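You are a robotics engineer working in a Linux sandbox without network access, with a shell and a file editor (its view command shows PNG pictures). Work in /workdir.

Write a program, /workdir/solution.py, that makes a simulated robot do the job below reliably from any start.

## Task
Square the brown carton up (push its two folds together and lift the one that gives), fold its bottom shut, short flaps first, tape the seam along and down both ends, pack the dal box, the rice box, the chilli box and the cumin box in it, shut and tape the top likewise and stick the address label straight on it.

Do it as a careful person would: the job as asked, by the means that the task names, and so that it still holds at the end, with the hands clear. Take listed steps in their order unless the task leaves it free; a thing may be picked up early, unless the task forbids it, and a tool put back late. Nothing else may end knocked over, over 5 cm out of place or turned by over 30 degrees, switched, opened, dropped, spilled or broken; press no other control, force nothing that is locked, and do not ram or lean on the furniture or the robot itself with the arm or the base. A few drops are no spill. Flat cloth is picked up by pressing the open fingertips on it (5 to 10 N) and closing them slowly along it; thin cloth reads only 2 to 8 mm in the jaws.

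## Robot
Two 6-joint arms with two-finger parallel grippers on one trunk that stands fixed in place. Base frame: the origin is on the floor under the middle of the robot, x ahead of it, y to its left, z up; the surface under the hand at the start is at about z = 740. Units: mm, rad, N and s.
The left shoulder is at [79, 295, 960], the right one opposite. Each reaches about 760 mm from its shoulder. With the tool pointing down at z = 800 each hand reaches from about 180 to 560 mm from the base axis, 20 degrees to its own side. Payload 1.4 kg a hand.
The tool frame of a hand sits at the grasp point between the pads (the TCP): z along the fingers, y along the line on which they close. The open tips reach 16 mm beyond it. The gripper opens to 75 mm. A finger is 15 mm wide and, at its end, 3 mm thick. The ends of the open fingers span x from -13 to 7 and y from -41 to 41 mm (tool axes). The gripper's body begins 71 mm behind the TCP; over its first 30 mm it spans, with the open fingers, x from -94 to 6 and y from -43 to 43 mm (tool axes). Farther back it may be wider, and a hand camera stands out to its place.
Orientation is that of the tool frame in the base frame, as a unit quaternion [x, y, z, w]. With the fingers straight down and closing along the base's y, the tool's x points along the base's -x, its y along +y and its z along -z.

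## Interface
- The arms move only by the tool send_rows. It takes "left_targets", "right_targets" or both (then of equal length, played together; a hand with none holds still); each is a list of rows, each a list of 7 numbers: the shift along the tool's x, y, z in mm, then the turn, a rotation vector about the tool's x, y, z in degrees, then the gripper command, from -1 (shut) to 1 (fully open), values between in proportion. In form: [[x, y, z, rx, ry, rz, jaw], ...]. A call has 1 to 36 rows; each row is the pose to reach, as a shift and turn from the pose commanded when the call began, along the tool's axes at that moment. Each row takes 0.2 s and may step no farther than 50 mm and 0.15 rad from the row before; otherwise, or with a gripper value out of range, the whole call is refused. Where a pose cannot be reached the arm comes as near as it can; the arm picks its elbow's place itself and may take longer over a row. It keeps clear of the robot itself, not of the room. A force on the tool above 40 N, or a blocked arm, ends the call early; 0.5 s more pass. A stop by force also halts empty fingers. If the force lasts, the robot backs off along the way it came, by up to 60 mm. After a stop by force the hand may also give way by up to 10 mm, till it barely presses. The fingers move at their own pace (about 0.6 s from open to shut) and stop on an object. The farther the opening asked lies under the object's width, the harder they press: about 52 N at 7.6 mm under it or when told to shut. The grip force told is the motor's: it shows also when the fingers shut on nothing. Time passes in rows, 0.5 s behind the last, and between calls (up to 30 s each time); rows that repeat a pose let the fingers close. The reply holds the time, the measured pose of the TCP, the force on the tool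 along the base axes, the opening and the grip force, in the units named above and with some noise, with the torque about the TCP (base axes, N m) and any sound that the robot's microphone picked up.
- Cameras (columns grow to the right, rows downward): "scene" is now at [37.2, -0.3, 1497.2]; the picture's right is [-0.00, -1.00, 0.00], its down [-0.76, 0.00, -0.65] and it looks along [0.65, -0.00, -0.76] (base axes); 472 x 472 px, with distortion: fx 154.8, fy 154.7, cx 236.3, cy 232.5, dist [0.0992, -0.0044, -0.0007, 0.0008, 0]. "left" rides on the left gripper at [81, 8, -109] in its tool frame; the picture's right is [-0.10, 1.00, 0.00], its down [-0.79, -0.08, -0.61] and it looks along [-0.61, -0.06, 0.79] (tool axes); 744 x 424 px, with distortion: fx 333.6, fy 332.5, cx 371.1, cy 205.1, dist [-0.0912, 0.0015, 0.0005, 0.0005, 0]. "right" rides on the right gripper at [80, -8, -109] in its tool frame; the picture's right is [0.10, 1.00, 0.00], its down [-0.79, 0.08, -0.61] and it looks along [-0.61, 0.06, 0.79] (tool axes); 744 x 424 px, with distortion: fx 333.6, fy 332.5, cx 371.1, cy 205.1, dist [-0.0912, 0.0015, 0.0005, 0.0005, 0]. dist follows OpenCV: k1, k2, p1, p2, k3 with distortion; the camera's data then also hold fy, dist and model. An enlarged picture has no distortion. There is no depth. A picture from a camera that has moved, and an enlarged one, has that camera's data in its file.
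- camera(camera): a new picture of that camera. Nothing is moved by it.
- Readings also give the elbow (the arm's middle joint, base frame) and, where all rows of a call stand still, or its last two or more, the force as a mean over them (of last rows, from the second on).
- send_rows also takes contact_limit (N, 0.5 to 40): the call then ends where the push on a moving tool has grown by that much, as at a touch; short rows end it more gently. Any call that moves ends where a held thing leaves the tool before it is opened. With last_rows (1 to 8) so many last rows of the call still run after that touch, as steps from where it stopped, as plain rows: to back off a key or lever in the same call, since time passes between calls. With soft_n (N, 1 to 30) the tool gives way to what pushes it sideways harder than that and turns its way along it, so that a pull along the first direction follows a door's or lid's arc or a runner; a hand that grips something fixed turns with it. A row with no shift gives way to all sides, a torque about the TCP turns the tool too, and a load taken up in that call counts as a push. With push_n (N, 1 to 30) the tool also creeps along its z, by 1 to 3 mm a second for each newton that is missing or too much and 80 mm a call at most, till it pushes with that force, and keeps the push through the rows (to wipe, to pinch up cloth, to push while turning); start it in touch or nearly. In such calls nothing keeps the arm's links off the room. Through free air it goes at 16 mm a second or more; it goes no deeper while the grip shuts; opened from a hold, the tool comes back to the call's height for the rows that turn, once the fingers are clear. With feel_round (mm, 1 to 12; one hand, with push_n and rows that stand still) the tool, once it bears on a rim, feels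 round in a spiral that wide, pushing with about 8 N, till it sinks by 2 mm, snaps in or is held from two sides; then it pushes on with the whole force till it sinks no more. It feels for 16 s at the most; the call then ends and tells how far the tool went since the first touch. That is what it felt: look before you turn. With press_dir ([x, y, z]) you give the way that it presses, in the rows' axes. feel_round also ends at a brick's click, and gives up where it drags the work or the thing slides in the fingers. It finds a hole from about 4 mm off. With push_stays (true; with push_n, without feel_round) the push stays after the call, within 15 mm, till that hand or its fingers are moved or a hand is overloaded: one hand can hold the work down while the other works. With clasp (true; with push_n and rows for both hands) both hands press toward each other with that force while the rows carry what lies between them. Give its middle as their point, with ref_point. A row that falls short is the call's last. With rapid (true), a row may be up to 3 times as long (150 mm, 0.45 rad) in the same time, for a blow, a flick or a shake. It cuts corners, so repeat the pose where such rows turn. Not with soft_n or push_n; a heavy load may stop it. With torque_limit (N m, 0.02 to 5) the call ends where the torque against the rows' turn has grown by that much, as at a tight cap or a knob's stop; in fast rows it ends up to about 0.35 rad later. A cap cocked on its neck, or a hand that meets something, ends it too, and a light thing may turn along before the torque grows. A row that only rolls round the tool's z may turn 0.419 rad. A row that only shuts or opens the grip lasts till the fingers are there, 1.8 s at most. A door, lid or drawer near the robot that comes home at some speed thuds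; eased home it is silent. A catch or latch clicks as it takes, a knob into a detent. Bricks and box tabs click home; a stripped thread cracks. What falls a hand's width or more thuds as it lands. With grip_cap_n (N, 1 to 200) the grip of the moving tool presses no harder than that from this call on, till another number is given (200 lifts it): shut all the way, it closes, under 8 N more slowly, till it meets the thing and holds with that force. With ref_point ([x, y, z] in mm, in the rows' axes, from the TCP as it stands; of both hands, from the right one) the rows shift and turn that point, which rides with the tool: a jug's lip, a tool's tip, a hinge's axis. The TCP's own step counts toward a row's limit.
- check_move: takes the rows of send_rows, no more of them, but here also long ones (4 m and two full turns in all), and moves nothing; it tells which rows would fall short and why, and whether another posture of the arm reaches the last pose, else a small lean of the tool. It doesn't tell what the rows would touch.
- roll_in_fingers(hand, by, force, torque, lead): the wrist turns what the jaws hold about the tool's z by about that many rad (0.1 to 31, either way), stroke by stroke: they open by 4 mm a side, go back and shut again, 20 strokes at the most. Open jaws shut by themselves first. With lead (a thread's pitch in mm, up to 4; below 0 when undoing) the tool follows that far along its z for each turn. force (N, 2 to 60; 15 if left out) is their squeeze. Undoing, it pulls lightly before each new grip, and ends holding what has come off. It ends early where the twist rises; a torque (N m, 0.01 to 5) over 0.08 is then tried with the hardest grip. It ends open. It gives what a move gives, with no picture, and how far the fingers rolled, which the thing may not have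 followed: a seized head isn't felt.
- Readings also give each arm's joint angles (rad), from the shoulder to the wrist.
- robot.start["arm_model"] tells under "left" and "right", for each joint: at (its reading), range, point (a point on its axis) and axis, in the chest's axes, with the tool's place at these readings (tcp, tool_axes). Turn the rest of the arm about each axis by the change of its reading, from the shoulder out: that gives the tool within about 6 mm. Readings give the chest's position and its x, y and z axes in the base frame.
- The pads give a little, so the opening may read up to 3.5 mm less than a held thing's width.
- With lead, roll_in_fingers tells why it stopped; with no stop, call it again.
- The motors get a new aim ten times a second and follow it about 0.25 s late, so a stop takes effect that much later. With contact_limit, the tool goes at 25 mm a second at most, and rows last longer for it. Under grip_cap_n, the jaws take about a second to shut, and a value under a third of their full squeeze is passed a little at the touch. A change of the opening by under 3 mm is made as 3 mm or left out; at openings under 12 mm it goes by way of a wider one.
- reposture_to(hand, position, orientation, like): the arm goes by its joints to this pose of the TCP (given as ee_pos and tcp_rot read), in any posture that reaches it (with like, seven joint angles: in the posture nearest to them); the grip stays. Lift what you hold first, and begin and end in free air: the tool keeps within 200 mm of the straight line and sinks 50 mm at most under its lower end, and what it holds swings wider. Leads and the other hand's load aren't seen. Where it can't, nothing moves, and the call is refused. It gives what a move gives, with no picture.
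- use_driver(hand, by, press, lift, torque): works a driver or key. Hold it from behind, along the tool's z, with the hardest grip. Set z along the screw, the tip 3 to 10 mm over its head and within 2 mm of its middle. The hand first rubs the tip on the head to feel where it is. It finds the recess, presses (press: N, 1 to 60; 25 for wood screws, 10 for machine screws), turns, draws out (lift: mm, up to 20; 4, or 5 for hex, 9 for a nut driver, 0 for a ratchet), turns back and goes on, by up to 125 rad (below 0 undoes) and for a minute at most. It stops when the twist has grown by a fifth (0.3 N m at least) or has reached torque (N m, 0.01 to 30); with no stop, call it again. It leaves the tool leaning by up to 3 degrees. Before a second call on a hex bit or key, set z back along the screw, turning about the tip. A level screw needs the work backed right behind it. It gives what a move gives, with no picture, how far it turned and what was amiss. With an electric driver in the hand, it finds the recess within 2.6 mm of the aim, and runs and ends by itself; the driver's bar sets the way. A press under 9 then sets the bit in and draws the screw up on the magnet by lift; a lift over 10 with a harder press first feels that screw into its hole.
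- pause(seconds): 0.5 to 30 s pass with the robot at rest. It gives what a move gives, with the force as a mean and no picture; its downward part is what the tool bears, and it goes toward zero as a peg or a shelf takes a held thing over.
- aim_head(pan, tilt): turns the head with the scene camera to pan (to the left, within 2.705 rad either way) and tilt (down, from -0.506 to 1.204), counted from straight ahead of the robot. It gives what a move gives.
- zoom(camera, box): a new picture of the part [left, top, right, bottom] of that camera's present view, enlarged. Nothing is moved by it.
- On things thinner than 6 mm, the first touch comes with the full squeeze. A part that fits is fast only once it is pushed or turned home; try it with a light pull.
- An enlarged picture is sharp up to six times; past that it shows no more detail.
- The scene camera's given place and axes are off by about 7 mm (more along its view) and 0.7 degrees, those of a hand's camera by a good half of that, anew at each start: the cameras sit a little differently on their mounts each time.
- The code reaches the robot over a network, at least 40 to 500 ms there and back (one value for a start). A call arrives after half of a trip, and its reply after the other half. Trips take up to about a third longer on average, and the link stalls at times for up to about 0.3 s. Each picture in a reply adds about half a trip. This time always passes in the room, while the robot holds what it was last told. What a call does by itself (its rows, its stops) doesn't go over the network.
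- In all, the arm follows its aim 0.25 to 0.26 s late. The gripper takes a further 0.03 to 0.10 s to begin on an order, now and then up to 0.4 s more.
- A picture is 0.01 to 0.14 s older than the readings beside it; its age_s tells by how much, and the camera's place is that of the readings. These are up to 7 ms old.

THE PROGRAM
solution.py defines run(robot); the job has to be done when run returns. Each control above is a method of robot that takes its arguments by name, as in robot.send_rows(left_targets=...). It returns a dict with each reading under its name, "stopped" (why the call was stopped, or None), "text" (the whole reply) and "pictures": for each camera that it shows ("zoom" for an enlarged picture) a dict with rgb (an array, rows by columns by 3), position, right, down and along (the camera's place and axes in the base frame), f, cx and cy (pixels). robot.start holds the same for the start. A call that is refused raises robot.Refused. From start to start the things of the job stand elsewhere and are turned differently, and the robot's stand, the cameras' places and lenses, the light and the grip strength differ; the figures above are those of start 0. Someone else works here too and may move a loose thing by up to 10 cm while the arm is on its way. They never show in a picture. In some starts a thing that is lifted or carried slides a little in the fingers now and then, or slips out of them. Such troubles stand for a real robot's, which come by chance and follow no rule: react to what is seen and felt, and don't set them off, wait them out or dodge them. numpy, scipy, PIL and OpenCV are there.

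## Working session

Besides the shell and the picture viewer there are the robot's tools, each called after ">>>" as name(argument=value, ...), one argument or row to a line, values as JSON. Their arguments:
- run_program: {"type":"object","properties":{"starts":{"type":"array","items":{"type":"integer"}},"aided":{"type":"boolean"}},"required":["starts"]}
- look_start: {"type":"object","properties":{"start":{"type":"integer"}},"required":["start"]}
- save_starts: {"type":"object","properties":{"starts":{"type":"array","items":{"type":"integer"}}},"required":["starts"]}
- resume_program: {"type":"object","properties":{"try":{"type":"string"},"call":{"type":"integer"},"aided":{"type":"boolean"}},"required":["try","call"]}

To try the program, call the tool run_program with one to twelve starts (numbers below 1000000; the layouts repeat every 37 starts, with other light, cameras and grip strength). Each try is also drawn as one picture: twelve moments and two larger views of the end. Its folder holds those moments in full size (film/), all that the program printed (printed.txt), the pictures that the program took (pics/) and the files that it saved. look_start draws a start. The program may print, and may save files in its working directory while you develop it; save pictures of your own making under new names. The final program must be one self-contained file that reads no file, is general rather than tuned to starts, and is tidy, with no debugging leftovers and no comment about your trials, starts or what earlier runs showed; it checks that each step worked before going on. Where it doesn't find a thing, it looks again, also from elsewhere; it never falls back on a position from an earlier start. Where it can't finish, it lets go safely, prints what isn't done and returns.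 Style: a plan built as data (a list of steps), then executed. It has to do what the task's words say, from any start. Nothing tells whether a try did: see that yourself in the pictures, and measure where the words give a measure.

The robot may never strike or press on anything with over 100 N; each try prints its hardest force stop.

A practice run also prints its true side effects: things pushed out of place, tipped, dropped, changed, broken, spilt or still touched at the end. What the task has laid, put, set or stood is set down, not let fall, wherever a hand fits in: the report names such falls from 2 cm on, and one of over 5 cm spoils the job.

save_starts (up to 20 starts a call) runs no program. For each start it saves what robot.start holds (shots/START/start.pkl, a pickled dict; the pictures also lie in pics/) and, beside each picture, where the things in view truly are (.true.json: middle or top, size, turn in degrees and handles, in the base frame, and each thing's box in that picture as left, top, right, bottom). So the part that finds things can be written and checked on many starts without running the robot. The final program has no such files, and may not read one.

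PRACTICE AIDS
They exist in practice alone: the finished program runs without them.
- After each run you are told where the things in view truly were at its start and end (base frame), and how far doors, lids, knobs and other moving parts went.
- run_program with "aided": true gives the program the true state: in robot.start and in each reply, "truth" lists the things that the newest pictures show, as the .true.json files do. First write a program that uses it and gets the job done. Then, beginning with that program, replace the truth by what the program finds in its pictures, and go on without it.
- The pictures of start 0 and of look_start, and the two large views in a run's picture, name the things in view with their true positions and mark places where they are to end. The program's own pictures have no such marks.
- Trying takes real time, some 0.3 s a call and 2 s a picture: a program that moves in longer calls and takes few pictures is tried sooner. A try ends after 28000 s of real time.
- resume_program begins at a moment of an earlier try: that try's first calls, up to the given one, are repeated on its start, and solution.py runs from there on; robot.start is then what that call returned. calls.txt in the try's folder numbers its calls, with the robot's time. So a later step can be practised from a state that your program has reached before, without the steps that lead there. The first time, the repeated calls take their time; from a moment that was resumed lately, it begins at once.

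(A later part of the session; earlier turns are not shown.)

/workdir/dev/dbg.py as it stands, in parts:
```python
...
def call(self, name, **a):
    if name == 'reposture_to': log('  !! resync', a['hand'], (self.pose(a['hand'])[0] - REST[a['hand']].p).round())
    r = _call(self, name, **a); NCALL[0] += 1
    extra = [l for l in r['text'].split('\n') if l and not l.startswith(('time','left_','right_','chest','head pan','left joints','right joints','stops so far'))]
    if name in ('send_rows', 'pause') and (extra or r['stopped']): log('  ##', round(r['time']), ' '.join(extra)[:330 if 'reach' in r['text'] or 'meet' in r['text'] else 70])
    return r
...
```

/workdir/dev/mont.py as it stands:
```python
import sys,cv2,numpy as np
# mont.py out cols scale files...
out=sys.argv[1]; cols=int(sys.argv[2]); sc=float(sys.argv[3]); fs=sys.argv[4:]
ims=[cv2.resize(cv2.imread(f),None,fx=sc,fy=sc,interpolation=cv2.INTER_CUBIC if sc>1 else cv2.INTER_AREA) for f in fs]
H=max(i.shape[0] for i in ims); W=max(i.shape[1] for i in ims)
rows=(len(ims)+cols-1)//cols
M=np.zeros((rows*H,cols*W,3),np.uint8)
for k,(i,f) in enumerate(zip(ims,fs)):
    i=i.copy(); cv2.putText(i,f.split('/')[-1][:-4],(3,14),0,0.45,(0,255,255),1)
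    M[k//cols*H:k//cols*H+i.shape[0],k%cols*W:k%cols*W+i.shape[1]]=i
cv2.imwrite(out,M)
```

>>> run_program(
  starts=[148,149,150,151,152,153,154,155,156,157,158,159],
)

```text
start 148: the program ran to its end; ended at 1654 s after 709 calls; force stops 1, the hardest at 40 N; side effects: none; picture: runs/131_start148/film.png
truly, at the start (base frame, mm): brown carton middle [464.0, -39.0, 742.0], turned -83.0 degrees; dal box middle [422.0, 170.0, 773.0], turned 120.0 degrees; brown carton inside top [420.0, -44.0, 828.0], turned -83.0 degrees; rice box middle [521.0, 298.0, 773.0], turned 52.0 degrees; chilli box middle [383.0, 316.0, 770.0], turned 91.0 degrees; cumin box middle [666.0, 181.0, 770.0], turned -6.0 degrees; address label middle [777.0, -376.0, 815.0], turned -111.0 degrees; brown carton front bottom flap middle [371.0, -50.0, 742.0], turned to 0.0 degrees (shut 90.0, open 0.0); brown carton left bottom flap middle [371.0, -15.0, 749.0], turned to 0.0 degrees (shut 90.0, open 0.0); brown carton back bottom flap middle [393.0, -219.0, 752.0], turned to 0.0 degrees (shut 90.0, open 0.0); brown carton left wall middle [460.0, -4.0, 749.0], turned to 2.0 degrees (shut 90.0, open 0.0); brown carton back wall middle [486.0, -207.0, 752.0], turned to 178.0 degrees (shut 90.0, open 0.0); brown carton left top flap middle [549.0, 8.0, 749.0], turned to 0.0 degrees (shut 90.0, open 0.0); brown carton front top flap middle [557.0, -27.0, 742.0], turned to 0.0 degrees (shut 90.0, open 0.0); brown carton back top flap middle [579.0, -195.0, 752.0], turned to 0.0 degrees (shut 90.0, open 0.0)
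truly, at the end (base frame, mm): brown carton middle [523.0, 30.0, 792.0], turned -90.0 degrees; brown carton inside top [436.0, 30.0, 748.0], turned -90.0 degrees; cumin box middle [485.0, 93.0, 777.0], turned 91.0 degrees; address label middle [737.0, -370.0, 793.0], turned -112.0 degrees; red tape gun middle [409.0, -515.0, 769.0], turned -97.0 degrees
truly, parts that move: brown carton front bottom flap turns from 90 (shut) to 0 (open) degrees: 0 at the start, 0 to 90.4 on the way, 90 at the end; brown carton left bottom flap turns from 90 (shut) to 0 (open) degrees: 0 at the start, 0 to 151.7 on the way, 89.7 at the end; brown carton back bottom flap turns from 90 (shut) to 0 (open) degrees: 0 at the start, 0 to 90.4 on the way, 90 at the end; brown carton left wall turns from 90 (shut) to 0 (open) degrees: 2 at the start, 2 to 135 on the way, 89.3 at the end; brown carton back wall turns from 90 (shut) to 0 (open) degrees: 178 at the start, 45 to 178 on the way, 90.7 at the end; brown carton left top flap turns from 90 (shut) to 0 (open) degrees: 0 at the start, 0 to 110 on the way, 90 at the end; brown carton front top flap turns from 90 (shut) to 0 (open) degrees: 0 at the start, -3.8 to 90.3 on the way, 90.3 at the end; brown carton back top flap turns from 90 (shut) to 0 (open) degrees: 0 at the start, -2.9 to 90.3 on the way, 90.3 at the end
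Trouble: could not take the dal box
Trouble: a move ended early: stopped in row 2 (right hand): the force on the tool passed its limit at 40 N (the readings are from after the stop); the commanded pose is now the measured one
Trouble: cannot find the label
Trouble: cannot find the label
Not done: stick the label on; put the tape gun back

start 149: the program ran to its end; ended at 2058 s after 797 calls; force stops 1, the hardest at 40 N; side effects: none; picture: runs/131_start149/film.png
truly, at the start (base frame, mm): dal box middle [343.0, 328.0, 773.0], turned -91.0 degrees; brown carton inside top [468.0, -33.0, 828.0], turned -109.0 degrees; rice box middle [603.0, 177.0, 773.0], turned -172.0 degrees; chilli box middle [718.0, 269.0, 770.0], turned -42.0 degrees; cumin box middle [384.0, 216.0, 770.0], turned 122.0 degrees; address label middle [687.0, -345.0, 815.0], turned -90.0 degrees; brown carton back bottom flap middle [367.0, -178.0, 752.0], turned to 0.0 degrees (shut 90.0, open 0.0); brown carton front bottom flap middle [422.0, -17.0, 742.0], turned to 0.0 degrees (shut 90.0, open 0.0); brown carton back wall middle [455.0, -209.0, 752.0], turned to 178.0 degrees (shut 90.0, open 0.0); brown carton left bottom flap middle [437.0, 15.0, 749.0], turned to 0.0 degrees (shut 90.0, open 0.0); brown carton left wall middle [522.0, -15.0, 749.0], turned to 2.0 degrees (shut 90.0, open 0.0); brown carton back top flap middle [544.0, -239.0, 752.0], turned to 0.0 degrees (shut 90.0, open 0.0); brown carton front top flap middle [599.0, -78.0, 742.0], turned to 0.0 degrees (shut 90.0, open 0.0); brown carton left top flap middle [607.0, -44.0, 749.0], turned to 0.0 degrees (shut 90.0, open 0.0); red tape gun middle [491.0, -461.0, 769.0], turned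 10.0 degrees
truly, at the end (base frame, mm): cumin box middle [498.0, 94.0, 777.0], turned 92.0 degrees; address label middle [404.0, 63.0, 845.0], turned 2.0 degrees; red tape gun middle [504.0, -457.0, 769.0], turned 14.0 degrees
truly, parts that move: brown carton back bottom flap turns from 90 (shut) to 0 (open) degrees: 0 at the start, 0 to 90.4 on the way, 90 at the end; brown carton front bottom flap turns from 90 (shut) to 0 (open) degrees: 0 at the start, 0 to 90.4 on the way, 90 at the end; brown carton back wall turns from 90 (shut) to 0 (open) degrees: 178 at the start, 45 to 178 on the way, 91.2 at the end; brown carton left bottom flap turns from 90 (shut) to 0 (open) degrees: 0 at the start, 0 to 151.1 on the way, 89.7 at the end; brown carton left wall turns from 90 (shut) to 0 (open) degrees: 2 at the start, 2 to 135 on the way, 88.8 at the end; brown carton back top flap turns from 90 (shut) to 0 (open) degrees: 0 at the start, -14.7 to 90.3 on the way, 90.2 at the end; brown carton front top flap turns from 90 (shut) to 0 (open) degrees: 0 at the start, -28.1 to 90.3 on the way, 90.2 at the end; brown carton left top flap turns from 90 (shut) to 0 (open) degrees: 0 at the start, -0.6 to 107.1 on the way, 90 at the end
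Trouble: a move ended early: stopped in row 18 (left hand): the force on the tool passed its limit at 40 N (the readings are from after the stop); the commanded pose is now the measured one
Trouble: the near long flap did not fold
The carton is packed, taped and labelled.

start 150: the program ran to its end; ended at 1471 s after 616 calls; force stops 0; side effects: none; picture: runs/131_start150/film.png
truly, at the start (base frame, mm): dal box middle [361.0, 283.0, 773.0], turned -167.0 degrees; brown carton inside top [430.0, 87.0, 828.0], turned -106.0 degrees; rice box middle [462.0, 479.0, 773.0], turned 159.0 degrees; chilli box middle [503.0, 288.0, 770.0], turned 29.0 degrees; cumin box middle [645.0, 368.0, 770.0], turned -101.0 degrees; address label middle [793.0, -231.0, 815.0], turned -127.0 degrees; brown carton back bottom flap middle [336.0, -63.0, 752.0], turned to 0.0 degrees (shut 90.0, open 0.0); brown carton back wall middle [426.0, -89.0, 752.0], turned to 178.0 degrees (shut 90.0, open 0.0); brown carton front bottom flap middle [383.0, 100.0, 742.0], turned to 0.0 degrees (shut 90.0, open 0.0); brown carton left bottom flap middle [396.0, 133.0, 749.0], turned to 0.0 degrees (shut 90.0, open 0.0); brown carton left wall middle [483.0, 108.0, 749.0], turned to 2.0 degrees (shut 90.0, open 0.0); brown carton back top flap middle [516.0, -115.0, 752.0], turned to 0.0 degrees (shut 90.0, open 0.0); brown carton front top flap middle [563.0, 49.0, 742.0], turned to 0.0 degrees (shut 90.0, open 0.0); brown carton left top flap middle [569.0, 84.0, 749.0], turned to 0.0 degrees (shut 90.0, open 0.0); red tape gun middle [500.0, -304.0, 769.0], turned 6.0 degrees
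truly, at the end (base frame, mm): brown carton middle [534.0, 44.0, 792.0], turned -88.0 degrees; cumin box middle [484.0, 98.0, 777.0], turned -87.0 degrees; address label middle [411.0, 41.0, 845.0], turned 3.0 degrees
truly, parts that move: brown carton back bottom flap turns from 90 (shut) to 0 (open) degrees: 0 at the start, -1.1 to 90.4 on the way, 90 at the end; brown carton back wall turns from 90 (shut) to 0 (open) degrees: 178 at the start, 45 to 178 on the way, 91.2 at the end; brown carton front bottom flap turns from 90 (shut) to 0 (open) degrees: 0 at the start, -0.6 to 90.4 on the way, 90 at the end; brown carton left bottom flap turns from 90 (shut) to 0 (open) degrees: 0 at the start, 0 to 153 on the way, 89.7 at the end; brown carton left wall turns from 90 (shut) to 0 (open) degrees: 2 at the start, 2 to 135 on the way, 88.8 at the end; brown carton back top flap turns from 90 (shut) to 0 (open) degrees: 0 at the start, -1.3 to 90.3 on the way, 90.2 at the end; brown carton front top flap turns from 90 (shut) to 0 (open) degrees: 0 at the start, -1.7 to 90.3 on the way, 90.2 at the end; brown carton left top flap turns from 90 (shut) to 0 (open) degrees: 0 at the start, -2.8 to 106.7 on the way, 89.9 at the end
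The carton is packed, taped and labelled.

start 151: the program ran to its end; ended at 1495 s after 623 calls; force stops 0; side effects: none; picture: runs/131_start151/film.png
truly, at the start (base frame, mm): dal box middle [305.0, 188.0, 773.0], turned -86.0 degrees; brown carton inside top [407.0, -43.0, 828.0], turned -100.0 degrees; rice box middle [340.0, 345.0, 773.0], turned -19.0 degrees; chilli box middle [411.0, 143.0, 770.0], turned 146.0 degrees; cumin box middle [564.0, 138.0, 770.0], turned -87.0 degrees; address label middle [615.0, -417.0, 815.0], turned -117.0 degrees; brown carton front bottom flap middle [358.0, -34.0, 742.0], turned to 0.0 degrees (shut 90.0, open 0.0); brown carton left bottom flap middle [368.0, 0.0, 749.0], turned to 0.0 degrees (shut 90.0, open 0.0); brown carton back bottom flap middle [329.0, -202.0, 752.0], turned to 0.0 degrees (shut 90.0, open 0.0); brown carton left wall middle [457.0, -15.0, 749.0], turned to 2.0 degrees (shut 90.0, open 0.0); brown carton back wall middle [422.0, -218.0, 752.0], turned to 178.0 degrees (shut 90.0, open 0.0); brown carton left top flap middle [545.0, -31.0, 749.0], turned to 0.0 degrees (shut 90.0, open 0.0); brown carton front top flap middle [543.0, -66.0, 742.0], turned to 0.0 degrees (shut 90.0, open 0.0); brown carton back top flap middle [514.0, -233.0, 752.0], turned to 0.0 degrees (shut 90.0, open 0.0)
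truly, at the end (base frame, mm): brown carton middle [525.0, 29.0, 792.0], turned -90.0 degrees; cumin box middle [480.0, 93.0, 777.0], turned 90.0 degrees; address label middle [397.0, 29.0, 845.0], turned 0.0 degrees; red tape gun middle [404.0, -515.0, 769.0], turned 7.0 degrees
truly, parts that move: brown carton front bottom flap turns from 90 (shut) to 0 (open) degrees: 0 at the start, 0 to 90.4 on the way, 90 at the end; brown carton left bottom flap turns from 90 (shut) to 0 (open) degrees: 0 at the start, 0 to 151.8 on the way, 89.7 at the end; brown carton back bottom flap turns from 90 (shut) to 0 (open) degrees: 0 at the start, 0 to 90.3 on the way, 90 at the end; brown carton left wall turns from 90 (shut) to 0 (open) degrees: 2 at the start, 2 to 135 on the way, 88.8 at the end; brown carton back wall turns from 90 (shut) to 0 (open) degrees: 178 at the start, 45 to 178 on the way, 91.2 at the end; brown carton left top flap turns from 90 (shut) to 0 (open) degrees: 0 at the start, 0 to 108.6 on the way, 90 at the end; brown carton front top flap turns from 90 (shut) to 0 (open) degrees: 0 at the start, -4.7 to 90.3 on the way, 90.2 at the end; brown carton back top flap turns from 90 (shut) to 0 (open) degrees: 0 at the start, -3.4 to 90.3 on the way, 90.2 at the end
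The carton is packed, taped and labelled.

start 152: the program ran to its end; ended at 1586 s after 649 calls; force stops 0; side effects: none; picture: runs/131_start152/film.png
truly, at the start (base frame, mm): dal box middle [520.0, 313.0, 773.0], turned 164.0 degrees; brown carton inside top [452.0, -50.0, 828.0], turned -101.0 degrees; rice box middle [281.0, 185.0, 773.0], turned -150.0 degrees; chilli box middle [656.0, 208.0, 770.0], turned -24.0 degrees; cumin box middle [503.0, 174.0, 770.0], turned -120.0 degrees; address label middle [665.0, -396.0, 815.0], turned -101.0 degrees; brown carton back bottom flap middle [373.0, -208.0, 752.0], turned to 0.0 degrees (shut 90.0, open 0.0); brown carton front bottom flap middle [404.0, -41.0, 742.0], turned to 0.0 degrees (shut 90.0, open 0.0); brown carton left bottom flap middle [414.0, -7.0, 749.0], turned to 0.0 degrees (shut 90.0, open 0.0); brown carton back wall middle [465.0, -226.0, 752.0], turned to 178.0 degrees (shut 90.0, open 0.0); brown carton left wall middle [503.0, -24.0, 749.0], turned to 2.0 degrees (shut 90.0, open 0.0); red tape gun middle [382.0, -415.0, 769.0], turned 4.0 degrees; brown carton back top flap middle [557.0, -243.0, 752.0], turned to 0.0 degrees (shut 90.0, open 0.0); brown carton front top flap middle [588.0, -76.0, 742.0], turned to 0.0 degrees (shut 90.0, open 0.0); brown carton left top flap middle [591.0, -41.0, 749.0], turned to 0.0 degrees (shut 90.0, open 0.0)
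truly, at the end (base frame, mm): brown carton middle [531.0, 32.0, 792.0], turned -89.0 degrees; cumin box middle [490.0, 92.0, 777.0], turned -91.0 degrees; address label middle [403.0, 33.0, 845.0], turned -1.0 degrees; red tape gun middle [391.0, -415.0, 769.0], turned 4.0 degrees
truly, parts that move: brown carton back bottom flap turns from 90 (shut) to 0 (open) degrees: 0 at the start, 0 to 90.4 on the way, 90 at the end; brown carton front bottom flap turns from 90 (shut) to 0 (open) degrees: 0 at the start, 0 to 90.4 on the way, 90 at the end; brown carton left bottom flap turns from 90 (shut) to 0 (open) degrees: 0 at the start, 0 to 152.2 on the way, 89.7 at the end; brown carton back wall turns from 90 (shut) to 0 (open) degrees: 178 at the start, 45 to 178 on the way, 91.1 at the end; brown carton left wall turns from 90 (shut) to 0 (open) degrees: 2 at the start, 2 to 135 on the way, 88.9 at the end; brown carton back top flap turns from 90 (shut) to 0 (open) degrees: 0 at the start, -2.4 to 90.3 on the way, 90.2 at the end; brown carton front top flap turns from 90 (shut) to 0 (open) degrees: 0 at the start, -3.4 to 90.3 on the way, 90.2 at the end; brown carton left top flap turns from 90 (shut) to 0 (open) degrees: 0 at the start, 0 to 109.6 on the way, 90 at the end
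The carton is packed, taped and labelled.

start 153: the program ran to its end; ended at 1658 s after 705 calls; force stops 0; side effects: none; picture: runs/131_start153/film.png
truly, at the start (base frame, mm): dal box middle [279.0, 251.0, 773.0], turned -76.0 degrees; brown carton inside top [418.0, 25.0, 828.0], turned -99.0 degrees; rice box middle [393.0, 304.0, 773.0], turned -169.0 degrees; chilli box middle [511.0, 314.0, 770.0], turned 66.0 degrees; cumin box middle [621.0, 180.0, 770.0], turned -53.0 degrees; address label middle [637.0, -395.0, 815.0], turned -90.0 degrees; brown carton back bottom flap middle [342.0, -134.0, 752.0], turned to 0.0 degrees (shut 90.0, open 0.0); brown carton back wall middle [435.0, -149.0, 752.0], turned to 178.0 degrees (shut 90.0, open 0.0); brown carton front bottom flap middle [370.0, 33.0, 742.0], turned to 0.0 degrees (shut 90.0, open 0.0); brown carton left bottom flap middle [379.0, 67.0, 749.0], turned to 0.0 degrees (shut 90.0, open 0.0); brown carton left wall middle [468.0, 53.0, 749.0], turned to 2.0 degrees (shut 90.0, open 0.0); brown carton back top flap middle [528.0, -164.0, 752.0], turned to 0.0 degrees (shut 90.0, open 0.0); brown carton front top flap middle [555.0, 3.0, 742.0], turned to 0.0 degrees (shut 90.0, open 0.0); brown carton left top flap middle [557.0, 39.0, 749.0], turned to 0.0 degrees (shut 90.0, open 0.0)
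truly, at the end (base frame, mm): cumin box middle [484.0, 91.0, 777.0], turned 88.0 degrees; address label middle [400.0, 39.0, 845.0], turned 1.0 degrees; red tape gun middle [457.0, -513.0, 769.0], turned 10.0 degrees
truly, parts that move: brown carton back bottom flap turns from 90 (shut) to 0 (open) degrees: 0 at the start, 0 to 90.4 on the way, 90 at the end; brown carton back wall turns from 90 (shut) to 0 (open) degrees: 178 at the start, 45 to 178 on the way, 90.2 at the end; brown carton front bottom flap turns from 90 (shut) to 0 (open) degrees: 0 at the start, 0 to 90.4 on the way, 90 at the end; brown carton left bottom flap turns from 90 (shut) to 0 (open) degrees: 0 at the start, 0 to 150.9 on the way, 89.7 at the end; brown carton left wall turns from 90 (shut) to 0 (open) degrees: 2 at the start, 2 to 135 on the way, 89.8 at the end; brown carton back top flap turns from 90 (shut) to 0 (open) degrees: 0 at the start, -1.1 to 90.3 on the way, 90.2 at the end; brown carton front top flap turns from 90 (shut) to 0 (open) degrees: 0 at the start, -0.4 to 90.3 on the way, 90.2 at the end; brown carton left top flap turns from 90 (shut) to 0 (open) degrees: 0 at the start, 0 to 102.6 on the way, 89.9 at the end
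The carton is packed, taped and labelled.

start 154: the program ran to its end; ended at 1770 s after 712 calls; force stops 0; side effects: none; picture: runs/131_start154/film.png
truly, at the start (base frame, mm): dal box middle [335.0, 308.0, 773.0], turned -173.0 degrees; brown carton inside top [437.0, -35.0, 828.0], turned -90.0 degrees; rice box middle [403.0, 170.0, 773.0], turned -34.0 degrees; chilli box middle [552.0, 283.0, 770.0], turned -113.0 degrees; cumin box middle [654.0, 306.0, 770.0], turned 78.0 degrees; address label middle [687.0, -395.0, 815.0], turned -90.0 degrees; brown carton front bottom flap middle [388.0, -35.0, 742.0], turned to 0.0 degrees (shut 90.0, open 0.0); brown carton left bottom flap middle [392.0, 0.0, 749.0], turned to 0.0 degrees (shut 90.0, open 0.0); brown carton back bottom flap middle [388.0, -205.0, 752.0], turned to 0.0 degrees (shut 90.0, open 0.0); brown carton left wall middle [482.0, 0.0, 749.0], turned to 2.0 degrees (shut 90.0, open 0.0); brown carton back wall middle [482.0, -205.0, 752.0], turned to 178.0 degrees (shut 90.0, open 0.0); brown carton left top flap middle [572.0, 0.0, 749.0], turned to 0.0 degrees (shut 90.0, open 0.0); brown carton front top flap middle [576.0, -35.0, 742.0], turned to 0.0 degrees (shut 90.0, open 0.0); brown carton back top flap middle [576.0, -205.0, 752.0], turned to 0.0 degrees (shut 90.0, open 0.0)
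truly, at the end (base frame, mm): brown carton middle [515.0, 23.0, 792.0], turned -89.0 degrees; cumin box middle [468.0, 77.0, 777.0], turned -91.0 degrees; address label middle [385.0, 25.0, 846.0], turned 1.0 degrees; red tape gun middle [504.0, -505.0, 769.0], turned 12.0 degrees
truly, parts that move: brown carton front bottom flap turns from 90 (shut) to 0 (open) degrees: 0 at the start, 0 to 90.4 on the way, 90 at the end; brown carton left bottom flap turns from 90 (shut) to 0 (open) degrees: 0 at the start, 0 to 151.9 on the way, 89.7 at the end; brown carton back bottom flap turns from 90 (shut) to 0 (open) degrees: 0 at the start, 0 to 90.4 on the way, 90 at the end; brown carton left wall turns from 90 (shut) to 0 (open) degrees: 2 at the start, 2 to 135 on the way, 88.8 at the end; brown carton back wall turns from 90 (shut) to 0 (open) degrees: 178 at the start, 45 to 178 on the way, 91.2 at the end; brown carton left top flap turns from 90 (shut) to 0 (open) degrees: 0 at the start, 0 to 107.6 on the way, 90 at the end; brown carton front top flap turns from 90 (shut) to 0 (open) degrees: 0 at the start, -4.3 to 90.3 on the way, 90.2 at the end; brown carton back top flap turns from 90 (shut) to 0 (open) degrees: 0 at the start, -4.6 to 90.3 on the way, 90.3 at the end
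Trouble: the long flaps are not down
The carton is packed, taped and labelled.

start 155: the program ran to its end; ended at 843 s after 377 calls; force stops 0; side effects: none; picture: runs/131_start155/film.png
truly, at the start (base frame, mm): brown carton middle [455.0, 3.0, 742.0], turned -85.0 degrees; dal box middle [325.0, 212.0, 773.0], turned 136.0 degrees; brown carton inside top [411.0, -1.0, 828.0], turned -85.0 degrees; rice box middle [560.0, 304.0, 773.0], turned 102.0 degrees; chilli box middle [635.0, 34.0, 770.0], turned -93.0 degrees; cumin box middle [468.0, 210.0, 770.0], turned 0.0 degrees; address label middle [659.0, -410.0, 815.0], turned -89.0 degrees; brown carton back bottom flap middle [378.0, -175.0, 752.0], turned to 0.0 degrees (shut 90.0, open 0.0); brown carton front bottom flap middle [362.0, -6.0, 742.0], turned to 0.0 degrees (shut 90.0, open 0.0); brown carton back wall middle [471.0, -166.0, 752.0], turned to 178.0 degrees (shut 90.0, open 0.0); brown carton left bottom flap middle [362.0, 30.0, 749.0], turned to 0.0 degrees (shut 90.0, open 0.0); brown carton left wall middle [452.0, 38.0, 749.0], turned to 2.0 degrees (shut 90.0, open 0.0); brown carton back top flap middle [565.0, -157.0, 752.0], turned to 0.0 degrees (shut 90.0, open 0.0); brown carton front top flap middle [549.0, 12.0, 742.0], turned to 0.0 degrees (shut 90.0, open 0.0); brown carton left top flap middle [541.0, 47.0, 749.0], turned to 0.0 degrees (shut 90.0, open 0.0); red tape gun middle [436.0, -494.0, 769.0], turned 12.0 degrees
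truly, at the end (base frame, mm): brown carton middle [535.0, 28.0, 876.0], turned 93.0 degrees; dal box middle [593.0, 377.0, 773.0], turned 92.0 degrees; brown carton inside top [449.0, 24.0, 921.0], turned 93.0 degrees; rice box middle [387.0, 420.0, 773.0], turned -178.0 degrees; chilli box middle [499.0, 421.0, 770.0], turned -178.0 degrees; cumin box middle [281.0, 398.0, 770.0], turned -88.0 degrees; address label middle [659.0, -410.0, 815.0], turned -89.0 degrees; red tape gun middle [544.0, -520.0, 809.0], turned -153.0 degrees
truly, parts that move: brown carton back bottom flap turns from 90 (shut) to 0 (open) degrees: 0 at the start, -0.8 to 90.3 on the way, 90.3 at the end; brown carton front bottom flap turns from 90 (shut) to 0 (open) degrees: 0 at the start, -0.3 to 90.3 on the way, 90.3 at the end; brown carton back wall turns from 90 (shut) to 0 (open) degrees: 178 at the start, 45 to 178 on the way, 92.1 at the end; brown carton left bottom flap turns from 90 (shut) to 0 (open) degrees: 0 at the start, 0 to 150.2 on the way, 91.2 at the end; brown carton left wall turns from 90 (shut) to 0 (open) degrees: 2 at the start, 2 to 135 on the way, 87.9 at the end; brown carton back top flap turns from 90 (shut) to 0 (open) degrees: 0 at the start, 0 to 3.2 on the way, 0.4 at the end; brown carton front top flap turns from 90 (shut) to 0 (open) degrees: 0 at the start, -0.2 to 5.5 on the way, 1 at the end; brown carton left top flap turns from 90 (shut) to 0 (open) degrees: 0 at the start, 0 to 0 on the way, -0 at the end
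Trouble: cannot find the tape gun
Trouble: cannot find the tape gun
Trouble: cannot find the tape gun
Not done: tape the other end and half of the bottom; see that the seam of the bottom is taped all along; turn the carton over; pack the dal box; pack the rice box; pack the chilli box; pack the cumin box; fold the short flaps of the top; fold the long flaps of the top; tape one end and half the seam of the top; turn the carton round; hold the flaps of the top down; tape the other end and half of the top; see that the seam of the top is taped all along; stick the label on; put the tape gun back

start 156: the program ran to its end; ended at 1613 s after 706 calls; force stops 0; side effects: none; picture: runs/131_start156/film.png
truly, at the start (base frame, mm): dal box middle [301.0, 288.0, 773.0], turned 130.0 degrees; brown carton inside top [387.0, -68.0, 828.0], turned -110.0 degrees; rice box middle [463.0, 294.0, 773.0], turned 166.0 degrees; chilli box middle [427.0, 196.0, 770.0], turned -178.0 degrees; cumin box middle [611.0, 290.0, 770.0], turned 94.0 degrees; address label middle [668.0, -422.0, 815.0], turned -106.0 degrees; brown carton front bottom flap middle [340.0, -51.0, 742.0], turned to 0.0 degrees (shut 90.0, open 0.0); brown carton left bottom flap middle [356.0, -20.0, 749.0], turned to 0.0 degrees (shut 90.0, open 0.0); brown carton back bottom flap middle [283.0, -211.0, 752.0], turned to 0.0 degrees (shut 90.0, open 0.0); brown carton left wall middle [441.0, -50.0, 749.0], turned to 2.0 degrees (shut 90.0, open 0.0); brown carton back wall middle [372.0, -243.0, 752.0], turned to 178.0 degrees (shut 90.0, open 0.0); brown carton left top flap middle [525.0, -80.0, 749.0], turned to 0.0 degrees (shut 90.0, open 0.0); brown carton front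 top flap middle [517.0, -115.0, 742.0], turned to 0.0 degrees (shut 90.0, open 0.0); brown carton back top flap middle [460.0, -275.0, 752.0], turned to 0.0 degrees (shut 90.0, open 0.0)
truly, at the end (base frame, mm): cumin box middle [464.0, 106.0, 777.0], turned -91.0 degrees; address label middle [380.0, 24.0, 845.0], turned 2.0 degrees; red tape gun middle [411.0, -513.0, 769.0], turned 4.0 degrees
truly, parts that move: brown carton front bottom flap turns from 90 (shut) to 0 (open) degrees: 0 at the start, 0 to 90.4 on the way, 90 at the end; brown carton left bottom flap turns from 90 (shut) to 0 (open) degrees: 0 at the start, 0 to 150.3 on the way, 89.7 at the end; brown carton back bottom flap turns from 90 (shut) to 0 (open) degrees: 0 at the start, 0 to 90.4 on the way, 90 at the end; brown carton left wall turns from 90 (shut) to 0 (open) degrees: 2 at the start, 2 to 135 on the way, 88.9 at the end; brown carton back wall turns from 90 (shut) to 0 (open) degrees: 178 at the start, 45 to 178 on the way, 91.1 at the end; brown carton left top flap turns from 90 (shut) to 0 (open) degrees: 0 at the start, -1.6 to 110.7 on the way, 89.9 at the end; brown carton front top flap turns from 90 (shut) to 0 (open) degrees: 0 at the start, -1.5 to 90.3 on the way, 90.2 at the end; brown carton back top flap turns from 90 (shut) to 0 (open) degrees: 0 at the start, -2.3 to 90.3 on the way, 90.2 at the end
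Trouble: the far long flap did not fold as it should
The carton is packed, taped and labelled.

start 157: the program ran to its end; ended at 1550 s after 662 calls; force stops 0; side effects: none; picture: runs/131_start157/film.png
truly, at the start (base frame, mm): dal box middle [346.0, 324.0, 773.0], turned -54.0 degrees; brown carton inside top [489.0, -52.0, 828.0], turned -110.0 degrees; rice box middle [503.0, 227.0, 773.0], turned 103.0 degrees; chilli box middle [574.0, 116.0, 770.0], turned -179.0 degrees; cumin box middle [598.0, 319.0, 770.0], turned 107.0 degrees; address label middle [731.0, -377.0, 815.0], turned -86.0 degrees; red tape gun middle [481.0, -462.0, 769.0], turned -1.0 degrees; brown carton right bottom flap middle [375.0, -229.0, 745.0], turned to -0.0 degrees (shut 90.0, open 0.0); brown carton back bottom flap middle [384.0, -194.0, 752.0], turned to 0.0 degrees (shut 90.0, open 0.0); brown carton back wall middle [472.0, -227.0, 752.0], turned to 178.0 degrees (shut 90.0, open 0.0); brown carton back top flap middle [560.0, -259.0, 752.0], turned to 0.0 degrees (shut 90.0, open 0.0)
truly, at the end (base frame, mm): brown carton middle [532.0, 35.0, 792.0], turned -86.0 degrees; cumin box middle [488.0, 97.0, 777.0], turned -86.0 degrees; address label middle [403.0, 35.0, 845.0], turned 4.0 degrees; red tape gun middle [482.0, -459.0, 769.0], turned -1.0 degrees
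truly, parts that move: brown carton right bottom flap turns from 90 (shut) to 0 (open) degrees: -0 at the start, -0 to 148.4 on the way, 89.7 at the end; brown carton back bottom flap turns from 90 (shut) to 0 (open) degrees: 0 at the start, 0 to 90.4 on the way, 90 at the end; brown carton back wall turns from 90 (shut) to 0 (open) degrees: 178 at the start, 45 to 178 on the way, 89.7 at the end; brown carton back top flap turns from 90 (shut) to 0 (open) degrees: 0 at the start, -1.5 to 90.3 on the way, 90.2 at the end; brown carton left bottom flap turns from 90 (shut) to 0 (open) degrees: 0 at the start, 0 to 150.3 on the way, 89.7 at the end; brown carton front bottom flap turns from 90 (shut) to 0 (open) degrees: 0 at the start, 0 to 90.3 on the way, 90 at the end; brown carton left wall turns from 90 (shut) to 0 (open) degrees: 2 at the start, 2 to 135 on the way, 90.3 at the end; brown carton left top flap turns from 90 (shut) to 0 (open) degrees: 0 at the start, 0 to 104.7 on the way, 89.9 at the end
The carton is packed, taped and labelled.

start 158: the program ran to its end; ended at 1724 s after 697 calls; force stops 0; side effects: none; picture: runs/131_start158/film.png
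truly, at the start (base frame, mm): brown carton middle [391.0, -161.0, 742.0], turned -90.0 degrees; dal box middle [274.0, 102.0, 773.0], turned -129.0 degrees; brown carton inside top [347.0, -161.0, 828.0], turned -90.0 degrees; rice box middle [467.0, 220.0, 773.0], turned 117.0 degrees; chilli box middle [407.0, 43.0, 770.0], turned 74.0 degrees; cumin box middle [557.0, 116.0, 770.0], turned 97.0 degrees; address label middle [606.0, -483.0, 815.0], turned -98.0 degrees; brown carton left bottom flap middle [302.0, -125.0, 749.0], turned to 0.0 degrees (shut 90.0, open 0.0); brown carton front bottom flap middle [297.0, -160.0, 742.0], turned to 0.0 degrees (shut 90.0, open 0.0); brown carton left wall middle [392.0, -126.0, 749.0], turned to 2.0 degrees (shut 90.0, open 0.0); brown carton back bottom flap middle [296.0, -330.0, 752.0], turned to 0.0 degrees (shut 90.0, open 0.0); brown carton back wall middle [390.0, -331.0, 752.0], turned to 178.0 degrees (shut 90.0, open 0.0); brown carton left top flap middle [481.0, -126.0, 749.0], turned to 0.0 degrees (shut 90.0, open 0.0); brown carton front top flap middle [485.0, -162.0, 742.0], turned to 0.0 degrees (shut 90.0, open 0.0); brown carton back top flap middle [484.0, -331.0, 752.0], turned to 0.0 degrees (shut 90.0, open 0.0)
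truly, at the end (base frame, mm): cumin box middle [486.0, 65.0, 790.0], turned 83.0 degrees; address label middle [399.0, 7.0, 845.0], turned -7.0 degrees; red tape gun middle [348.0, -600.0, 769.0], turned 11.0 degrees
truly, parts that move: brown carton left bottom flap turns from 90 (shut) to 0 (open) degrees: 0 at the start, 0 to 152.2 on the way, 89.7 at the end; brown carton front bottom flap turns from 90 (shut) to 0 (open) degrees: 0 at the start, -0.5 to 90.4 on the way, 90 at the end; brown carton left wall turns from 90 (shut) to 0 (open) degrees: 2 at the start, 2 to 135 on the way, 88.9 at the end; brown carton back bottom flap turns from 90 (shut) to 0 (open) degrees: 0 at the start, -0.9 to 90.4 on the way, 90 at the end; brown carton back wall turns from 90 (shut) to 0 (open) degrees: 178 at the start, 45 to 178 on the way, 91.1 at the end; brown carton left top flap turns from 90 (shut) to 0 (open) degrees: 0 at the start, -2.7 to 94.9 on the way, 89.9 at the end; brown carton front top flap turns from 90 (shut) to 0 (open) degrees: 0 at the start, -3.8 to 90.3 on the way, 90.2 at the end; brown carton back top flap turns from 90 (shut) to 0 (open) degrees: 0 at the start, -3.3 to 90.3 on the way, 90.2 at the end
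The carton is packed, taped and labelled.

start 159: the program ran to its end; ended at 2135 s after 926 calls; force stops 0; side effects: none; picture: runs/131_start159/film.png
truly, at the start (base frame, mm): dal box middle [279.0, 425.0, 773.0], turned -20.0 degrees; brown carton inside top [337.0, 115.0, 828.0], turned -90.0 degrees; rice box middle [567.0, 187.0, 773.0], turned -68.0 degrees; chilli box middle [505.0, 316.0, 770.0], turned -74.0 degrees; cumin box middle [583.0, 342.0, 770.0], turned 98.0 degrees; address label middle [587.0, -245.0, 815.0], turned -90.0 degrees; brown carton back bottom flap middle [288.0, -55.0, 752.0], turned to 0.0 degrees (shut 90.0, open 0.0); brown carton back wall middle [382.0, -55.0, 752.0], turned to 178.0 degrees (shut 90.0, open 0.0); brown carton front bottom flap middle [288.0, 115.0, 742.0], turned to 0.0 degrees (shut 90.0, open 0.0); brown carton left bottom flap middle [292.0, 150.0, 749.0], turned to 0.0 degrees (shut 90.0, open 0.0); brown carton left wall middle [382.0, 150.0, 749.0], turned to 2.0 degrees (shut 90.0, open 0.0); brown carton back top flap middle [476.0, -55.0, 752.0], turned to 0.0 degrees (shut 90.0, open 0.0); brown carton left top flap middle [472.0, 150.0, 749.0], turned to 0.0 degrees (shut 90.0, open 0.0); brown carton front top flap middle [476.0, 115.0, 742.0], turned to 0.0 degrees (shut 90.0, open 0.0); red tape gun middle [391.0, -361.0, 769.0], turned 10.0 degrees
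truly, at the end (base frame, mm): brown carton middle [490.0, 7.0, 792.0], turned -93.0 degrees; cumin box middle [451.0, 66.0, 777.0], turned -95.0 degrees; address label middle [361.0, 18.0, 845.0], turned -3.0 degrees; red tape gun middle [393.0, -364.0, 769.0], turned 12.0 degrees
truly, parts that move: brown carton back bottom flap turns from 90 (shut) to 0 (open) degrees: 0 at the start, -0.1 to 90.9 on the way, 90 at the end; brown carton back wall turns from 90 (shut) to 0 (open) degrees: 178 at the start, 45 to 178 on the way, 91 at the end; brown carton front bottom flap turns from 90 (shut) to 0 (open) degrees: 0 at the start, 0 to 90.4 on the way, 90 at the end; brown carton left bottom flap turns from 90 (shut) to 0 (open) degrees: 0 at the start, 0 to 152.3 on the way, 89.7 at the end; brown carton left wall turns from 90 (shut) to 0 (open) degrees: 2 at the start, 2 to 135 on the way, 89 at the end; brown carton back top flap turns from 90 (shut) to 0 (open) degrees: 0 at the start, -10.4 to 90.3 on the way, 90.3 at the end; brown carton left top flap turns from 90 (shut) to 0 (open) degrees: 0 at the start, 0 to 103.1 on the way, 90 at the end; brown carton front top flap turns from 90 (shut) to 0 (open) degrees: 0 at the start, -19.4 to 90.3 on the way, 90.2 at the end
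The carton is packed, taped and labelled.
```

```bash
cd /workdir; for s in 148 155; do ls runs/131_start$s/pics | grep png | tail -42 | tr '\n' ' '; echo; done; tail -48 runs/131_start148/calls.txt | tr '\n' ';' | sed 's/ s / /g; s/send_rows/r/g'; echo; tail -62 runs/131_start155/calls.txt | tr '\n' ';' | sed 's/ s / /g; s/send_rows/r/g'
```

```text
691_zoom.png 692_zoom.png 693_zoom.png 694_zoom.png 704_zoom.png 705_zoom.png 716_zoom.png 720_zoom.png 721_zoom.png 722_zoom.png 723_zoom.png 725_scene.png 726_zoom.png 727_zoom.png 728_zoom.png 730_scene.png 732_scene.png 733_zoom.png 734_zoom.png 735_zoom.png 737_scene.png 739_right.png 741_right.png 743_right.png 745_zoom.png 746_zoom.png 747_zoom.png 748_zoom.png 749_zoom.png 751_scene.png 752_zoom.png 753_zoom.png 754_zoom.png 756_scene.png 758_scene.png 759_zoom.png 760_zoom.png 761_zoom.png 763_scene.png 765_right.png 767_right.png 769_right.png 
343_scene.png 345_right.png 347_right.png 349_right.png 356_zoom.png 357_zoom.png 361_zoom.png 362_zoom.png 363_zoom.png 364_zoom.png 366_scene.png 367_zoom.png 368_zoom.png 369_zoom.png 371_scene.png 373_scene.png 374_zoom.png 375_zoom.png 376_zoom.png 378_scene.png 380_right.png 382_right.png 384_right.png 390_zoom.png 391_zoom.png 395_zoom.png 396_zoom.png 397_zoom.png 398_zoom.png 400_scene.png 401_zoom.png 402_zoom.png 403_zoom.png 405_scene.png 407_scene.png 408_zoom.png 409_zoom.png 410_zoom.png 412_scene.png 414_right.png 416_right.png 418_right.png 
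662 1602.8 zoom;663 1605.0 aim_head;664 1605.1 camera;665 1605.3 zoom;666 1605.5 zoom;667 1605.7 zoom;668 1607.4 aim_head;669 1607.5 camera;670 1609.6 aim_head;671 1609.8 camera;672 1610.0 zoom;673 1610.1 zoom;674 1610.3 zoom;675 1612.0 aim_head;676 1612.1 camera;677 1615.0 r;678 1615.1 camera;679 1618.2 r;680 1618.3 camera;681 1620.9 r;682 1621.0 camera;683 1626.1 r;684 1627.1 zoom;685 1629.9 zoom;686 1630.3 zoom;687 1630.5 zoom;688 1630.7 zoom;689 1633.0 aim_head;690 1633.1 camera;691 1633.3 zoom;692 1633.5 zoom;693 1633.7 zoom;694 1635.3 aim_head;695 1635.5 camera;696 1637.6 aim_head;697 1637.7 camera;698 1637.9 zoom;699 1638.1 zoom;700 1638.3 zoom;701 1640.0 aim_head;702 1640.1 camera;703 1643.0 r;704 1643.1 camera;705 1646.2 r;706 1646.4 camera;707 1648.9 r;708 1649.0 camera;709 1654.1 r;
316 752.9 zoom;317 753.5 zoom;318 753.7 zoom;319 753.9 zoom;320 756.3 aim_head;321 756.4 camera;322 756.6 zoom;323 756.9 zoom;324 757.1 zoom;325 758.8 aim_head;326 758.9 camera;327 761.3 aim_head;328 761.4 camera;329 761.6 zoom;330 761.9 zoom;331 762.1 zoom;332 763.8 aim_head;333 763.9 camera;334 767.2 r;335 767.4 camera;336 770.5 r;337 770.7 camera;338 773.2 r;339 773.4 camera;340 778.5 r;341 782.0 r;342 783.5 r;343 784.3 r;344 788.8 r;345 788.9 zoom;346 792.2 zoom;347 800.3 r;348 806.6 r;349 806.7 zoom;350 807.3 zoom;351 807.5 zoom;352 807.7 zoom;353 810.0 aim_head;354 810.1 camera;355 810.3 zoom;356 810.6 zoom;357 810.8 zoom;358 812.5 aim_head;359 812.7 camera;360 815.0 aim_head;361 815.1 camera;362 815.4 zoom;363 815.6 zoom;364 815.8 zoom;365 817.5 aim_head;366 817.7 camera;367 821.0 r;368 821.1 camera;369 824.3 r;370 824.4 camera;371 827.0 r;372 827.1 camera;373 832.3 r;374 835.7 r;375 837.1 r;376 838.0 r;377 842.4 r;
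```

```bash
cd /workdir && P=runs/131_start155/pics; Q=runs/131_start148/pics; python3 dev/mont.py v/a.png 3 0.8 $P/395_zoom.png $P/405_scene.png $P/414_right.png $Q/716_zoom.png $Q/720_zoom.png $Q/739_right.png; sed -n 640,661p runs/131_start148/calls.txt | tr '\n' ';' | sed 's/ s / /g; s/send_rows/r/g'; sed -n 43,75p src/c_eyes.py; sed -n 92,114p src/c_eyes.py; sed -n 190,236p src/c_eyes.py
```

```text
640 1557.3 r;641 1559.1 r;642 1559.9 r;643 1563.5 r;644 1563.7 zoom;645 1566.1 zoom;646 1570.5 r;647 1574.9 r;648 1577.8 r;649 1579.8 r;650 1581.7 r;651 1584.5 r;652 1585.5 r;653 1590.6 r;654 1593.2 r;655 1593.3 zoom;656 1595.4 r;657 1596.6 r;658 1601.8 r;659 1602.0 zoom;660 1602.3 zoom;661 1602.6 zoom;def guns_in(view):
    """Handles with a roll of tape ahead. The joint of each is how far the gun is turned about its handle."""
    for blob in view.blobs(view.mask('red'), 4):
        m = best(view.match(blob, handle(HANDLE_TOP, 1, length), ANY_YAW) for length in ((115, 15), (65, 10)))
        for end in (m.place.moved(turn=turn).moved(-m.joints[1] / 2) for turn in (0, 180) if m.score > 0.45):
            if share(view, 'orange', end, (140, 260), (-80, 80), 780).mean() < 0.07:
                continue
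            if share(view, 'red', end, (182, 212), (-42, -12), 797).mean() > 0.6:
                yield m._replace(place=end.moved(HANDLE_GRIP[1]), joints=0)
                continue
            whole = view.draw([block(end, (-20, 320), (-90, 90), (TABLE, 840))]) & (view.mask('orange') | view.mask('red'))
            wholes = ndimage.binary_closing(whole, iterations=2), sum(view.blobs(whole, 16), whole)
            fit = best(view.match(blob, model, [end.yaw], end.moved(95))._replace(joints=roll) for blob in wholes for roll, model in GUN)
            yield fit._replace(place=fit.place.moved(HANDLE_GRIP[-1] - HANDLE_GRIP[1])) if fit.joints == 180 else fit


def labels_in(view, top):
    return [view.match(hull(blob), cuboid((114, 76, 1), top, 1), ANY_YAW) for blob in view.blobs(view.mask('white'), 7)]


def turned_to(match, yaw):
    """The match, turned by half a turn if that brings it nearer to the yaw."""
    return match._replace(place=match.place._replace(yaw=yaw + wrap(match.place.yaw - yaw, 180))) if match.score else match


def share(view, colour, place, s, t, z):
    """For each s along the place, how much of the stretch t across it has that colour."""
    points = place.points(np.stack(np.meshgrid(np.arange(*s, 2), np.arange(*t, 2), [z], indexing='ij'), -1)[:, :, 0])
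    return view.sample(view.mask(colour), points).mean(1)


class Eyes:
    def __init__(self, rig):
        size = np.array(self.wide['rgb'].shape[1::-1])
        middle = np.clip(lens.centre + lens.f * ray * (1 + self.wide['dist'][0] * (ray @ ray)), 10, size - 10)
        reach = half * lens.f * (1 + 0.8 * (ray @ ray)) / np.linalg.norm(point - lens.position)
        box = [int(edge) for edge in (*np.maximum(middle - reach, 0), *np.minimum(middle + reach, size))]
        return View(self.rig.call('zoom', camera='scene', box=box)['pictures']['zoom'], self.fix, self.grey)

    def searches(self, z, hand):
        """Sets of views of the whole table: straight ahead, with the head turned, and from a hand above it."""
        over_table = lambda: [self.zoom(np.array([500, y, z]), 340) for y in (-430, 0, 430)]
        yield over_table()
        for pan in (0.7, -0.7):
            self.turn_head(pan)
            views = over_table()
            self.turn_head()
            yield views
        views = []
        for x, y in ((330, 520), (420, 300), (420, 80)) if hand else ():
            self.rig.swing({hand: eased(hand, np.array([x, y * SIDE[hand], 1090]), tool(-Z, -X))}, hold=2)
            views.append(self.view(hand))
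        if hand:
            self.rig.rest(hand)
        yield views


    def label(self, guess):
        found = self.find('label', lambda view: labels_in(view, LABEL_TOP), guess, (0, 0, LABEL_TOP), 150, 0.8, 'right')
        return turned_to(found, bearing(found.place.at() - arm_base('right'))).place

    def bare_seam(self, c, side):
        """The positions along the seam that no tape covers."""
        cover = share(self.zoom(c.at(z=FACE[side]), 170), 'orange', c, (-110, 111), (-45, 46), FACE[side])
        return np.arange(-110, 111, 2)[cover < 0.33]

    def seam_in_front(self, c):
        """Whether the carton has fallen on its side, with its tape toward the robot."""
        view = self.zoom(c.at(z=860), 260)
        wall = c.points(np.array([[(s, -HALF, z) for s in range(-90, 91, 3)] for z in range(760, 900, 2)]))
        return view.sample(view.mask('orange'), wall).mean() > 0.12

    def taped_end(self, c, side):
        """How far the tape reaches down the right end without a break, as the right hand sees it."""
        z = FACE[side] - 10
        self.rig.swing(facing_end(c, z, 70), facing_end(c, z), hold=2)
        view = self.view('right')
        record(self.rig, 'end', (tuple(c), side))
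        self.rig.move(facing_end(c, z, 70))
        self.rig.rest('right')
        wall = c.points(np.array([[(-END, t, z + dz) for t in range(-60, 61, 2)] for dz in range(40, -130, -2)]))
        taped = view.sample(view.mask('orange'), wall).sum(1) > 12
        log('   end', 2 * max((len(list(rows)) for covered, rows in groupby(taped) if covered), default=0))
        return 2 * max((len(list(rows)) for covered, rows in groupby(taped) if covered), default=0)

    def held_label(self, place):
        """Where the label will come to lie, to judge by its free edge, which rests on the carton. None if there is none."""
        view = self.zoom(place.at(z=FACE['top']), 150)
        record(self.rig, 'held label', tuple(place))
        grid = np.stack(np.meshgrid(np.arange(-20, 115), np.arange(-75, 76), [FACE['top'] + 1], indexing='ij'), -1)[:, :, 0]
        white = cv2.morphologyEx(np.uint8(view.sample(view.mask('white'), place.points(grid)) > 0.5), cv2.MORPH_OPEN, np.ones((2, 2)))
        points = grid[white > 0][:, :2]
        if len(points) > 800:
            near, far = (points[np.argmax(points @ [1, way])] for way in (-0.5, 0.5))
            edge = np.array([points[points[:, 1] == t].max(0) for t in np.arange(near[1] + 5, far[1] - 4) if t in points[:, 1]])
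            if len(edge) > 40:
                return place.moved(*(near + far) / 2, np.degrees(np.arctan(np.polyfit(edge[:, 1], edge[:, 0], 1)[0]))).moved(-57)

    def stuck_label(self, c):
        view = self.zoom(c.at(z=FACE['top']), 190)
        return turned_to(best(m for m in labels_in(view, FACE['top'] + 2) if m.score > 0.7 and m.place.distance(c) < 80), c.yaw).place
```

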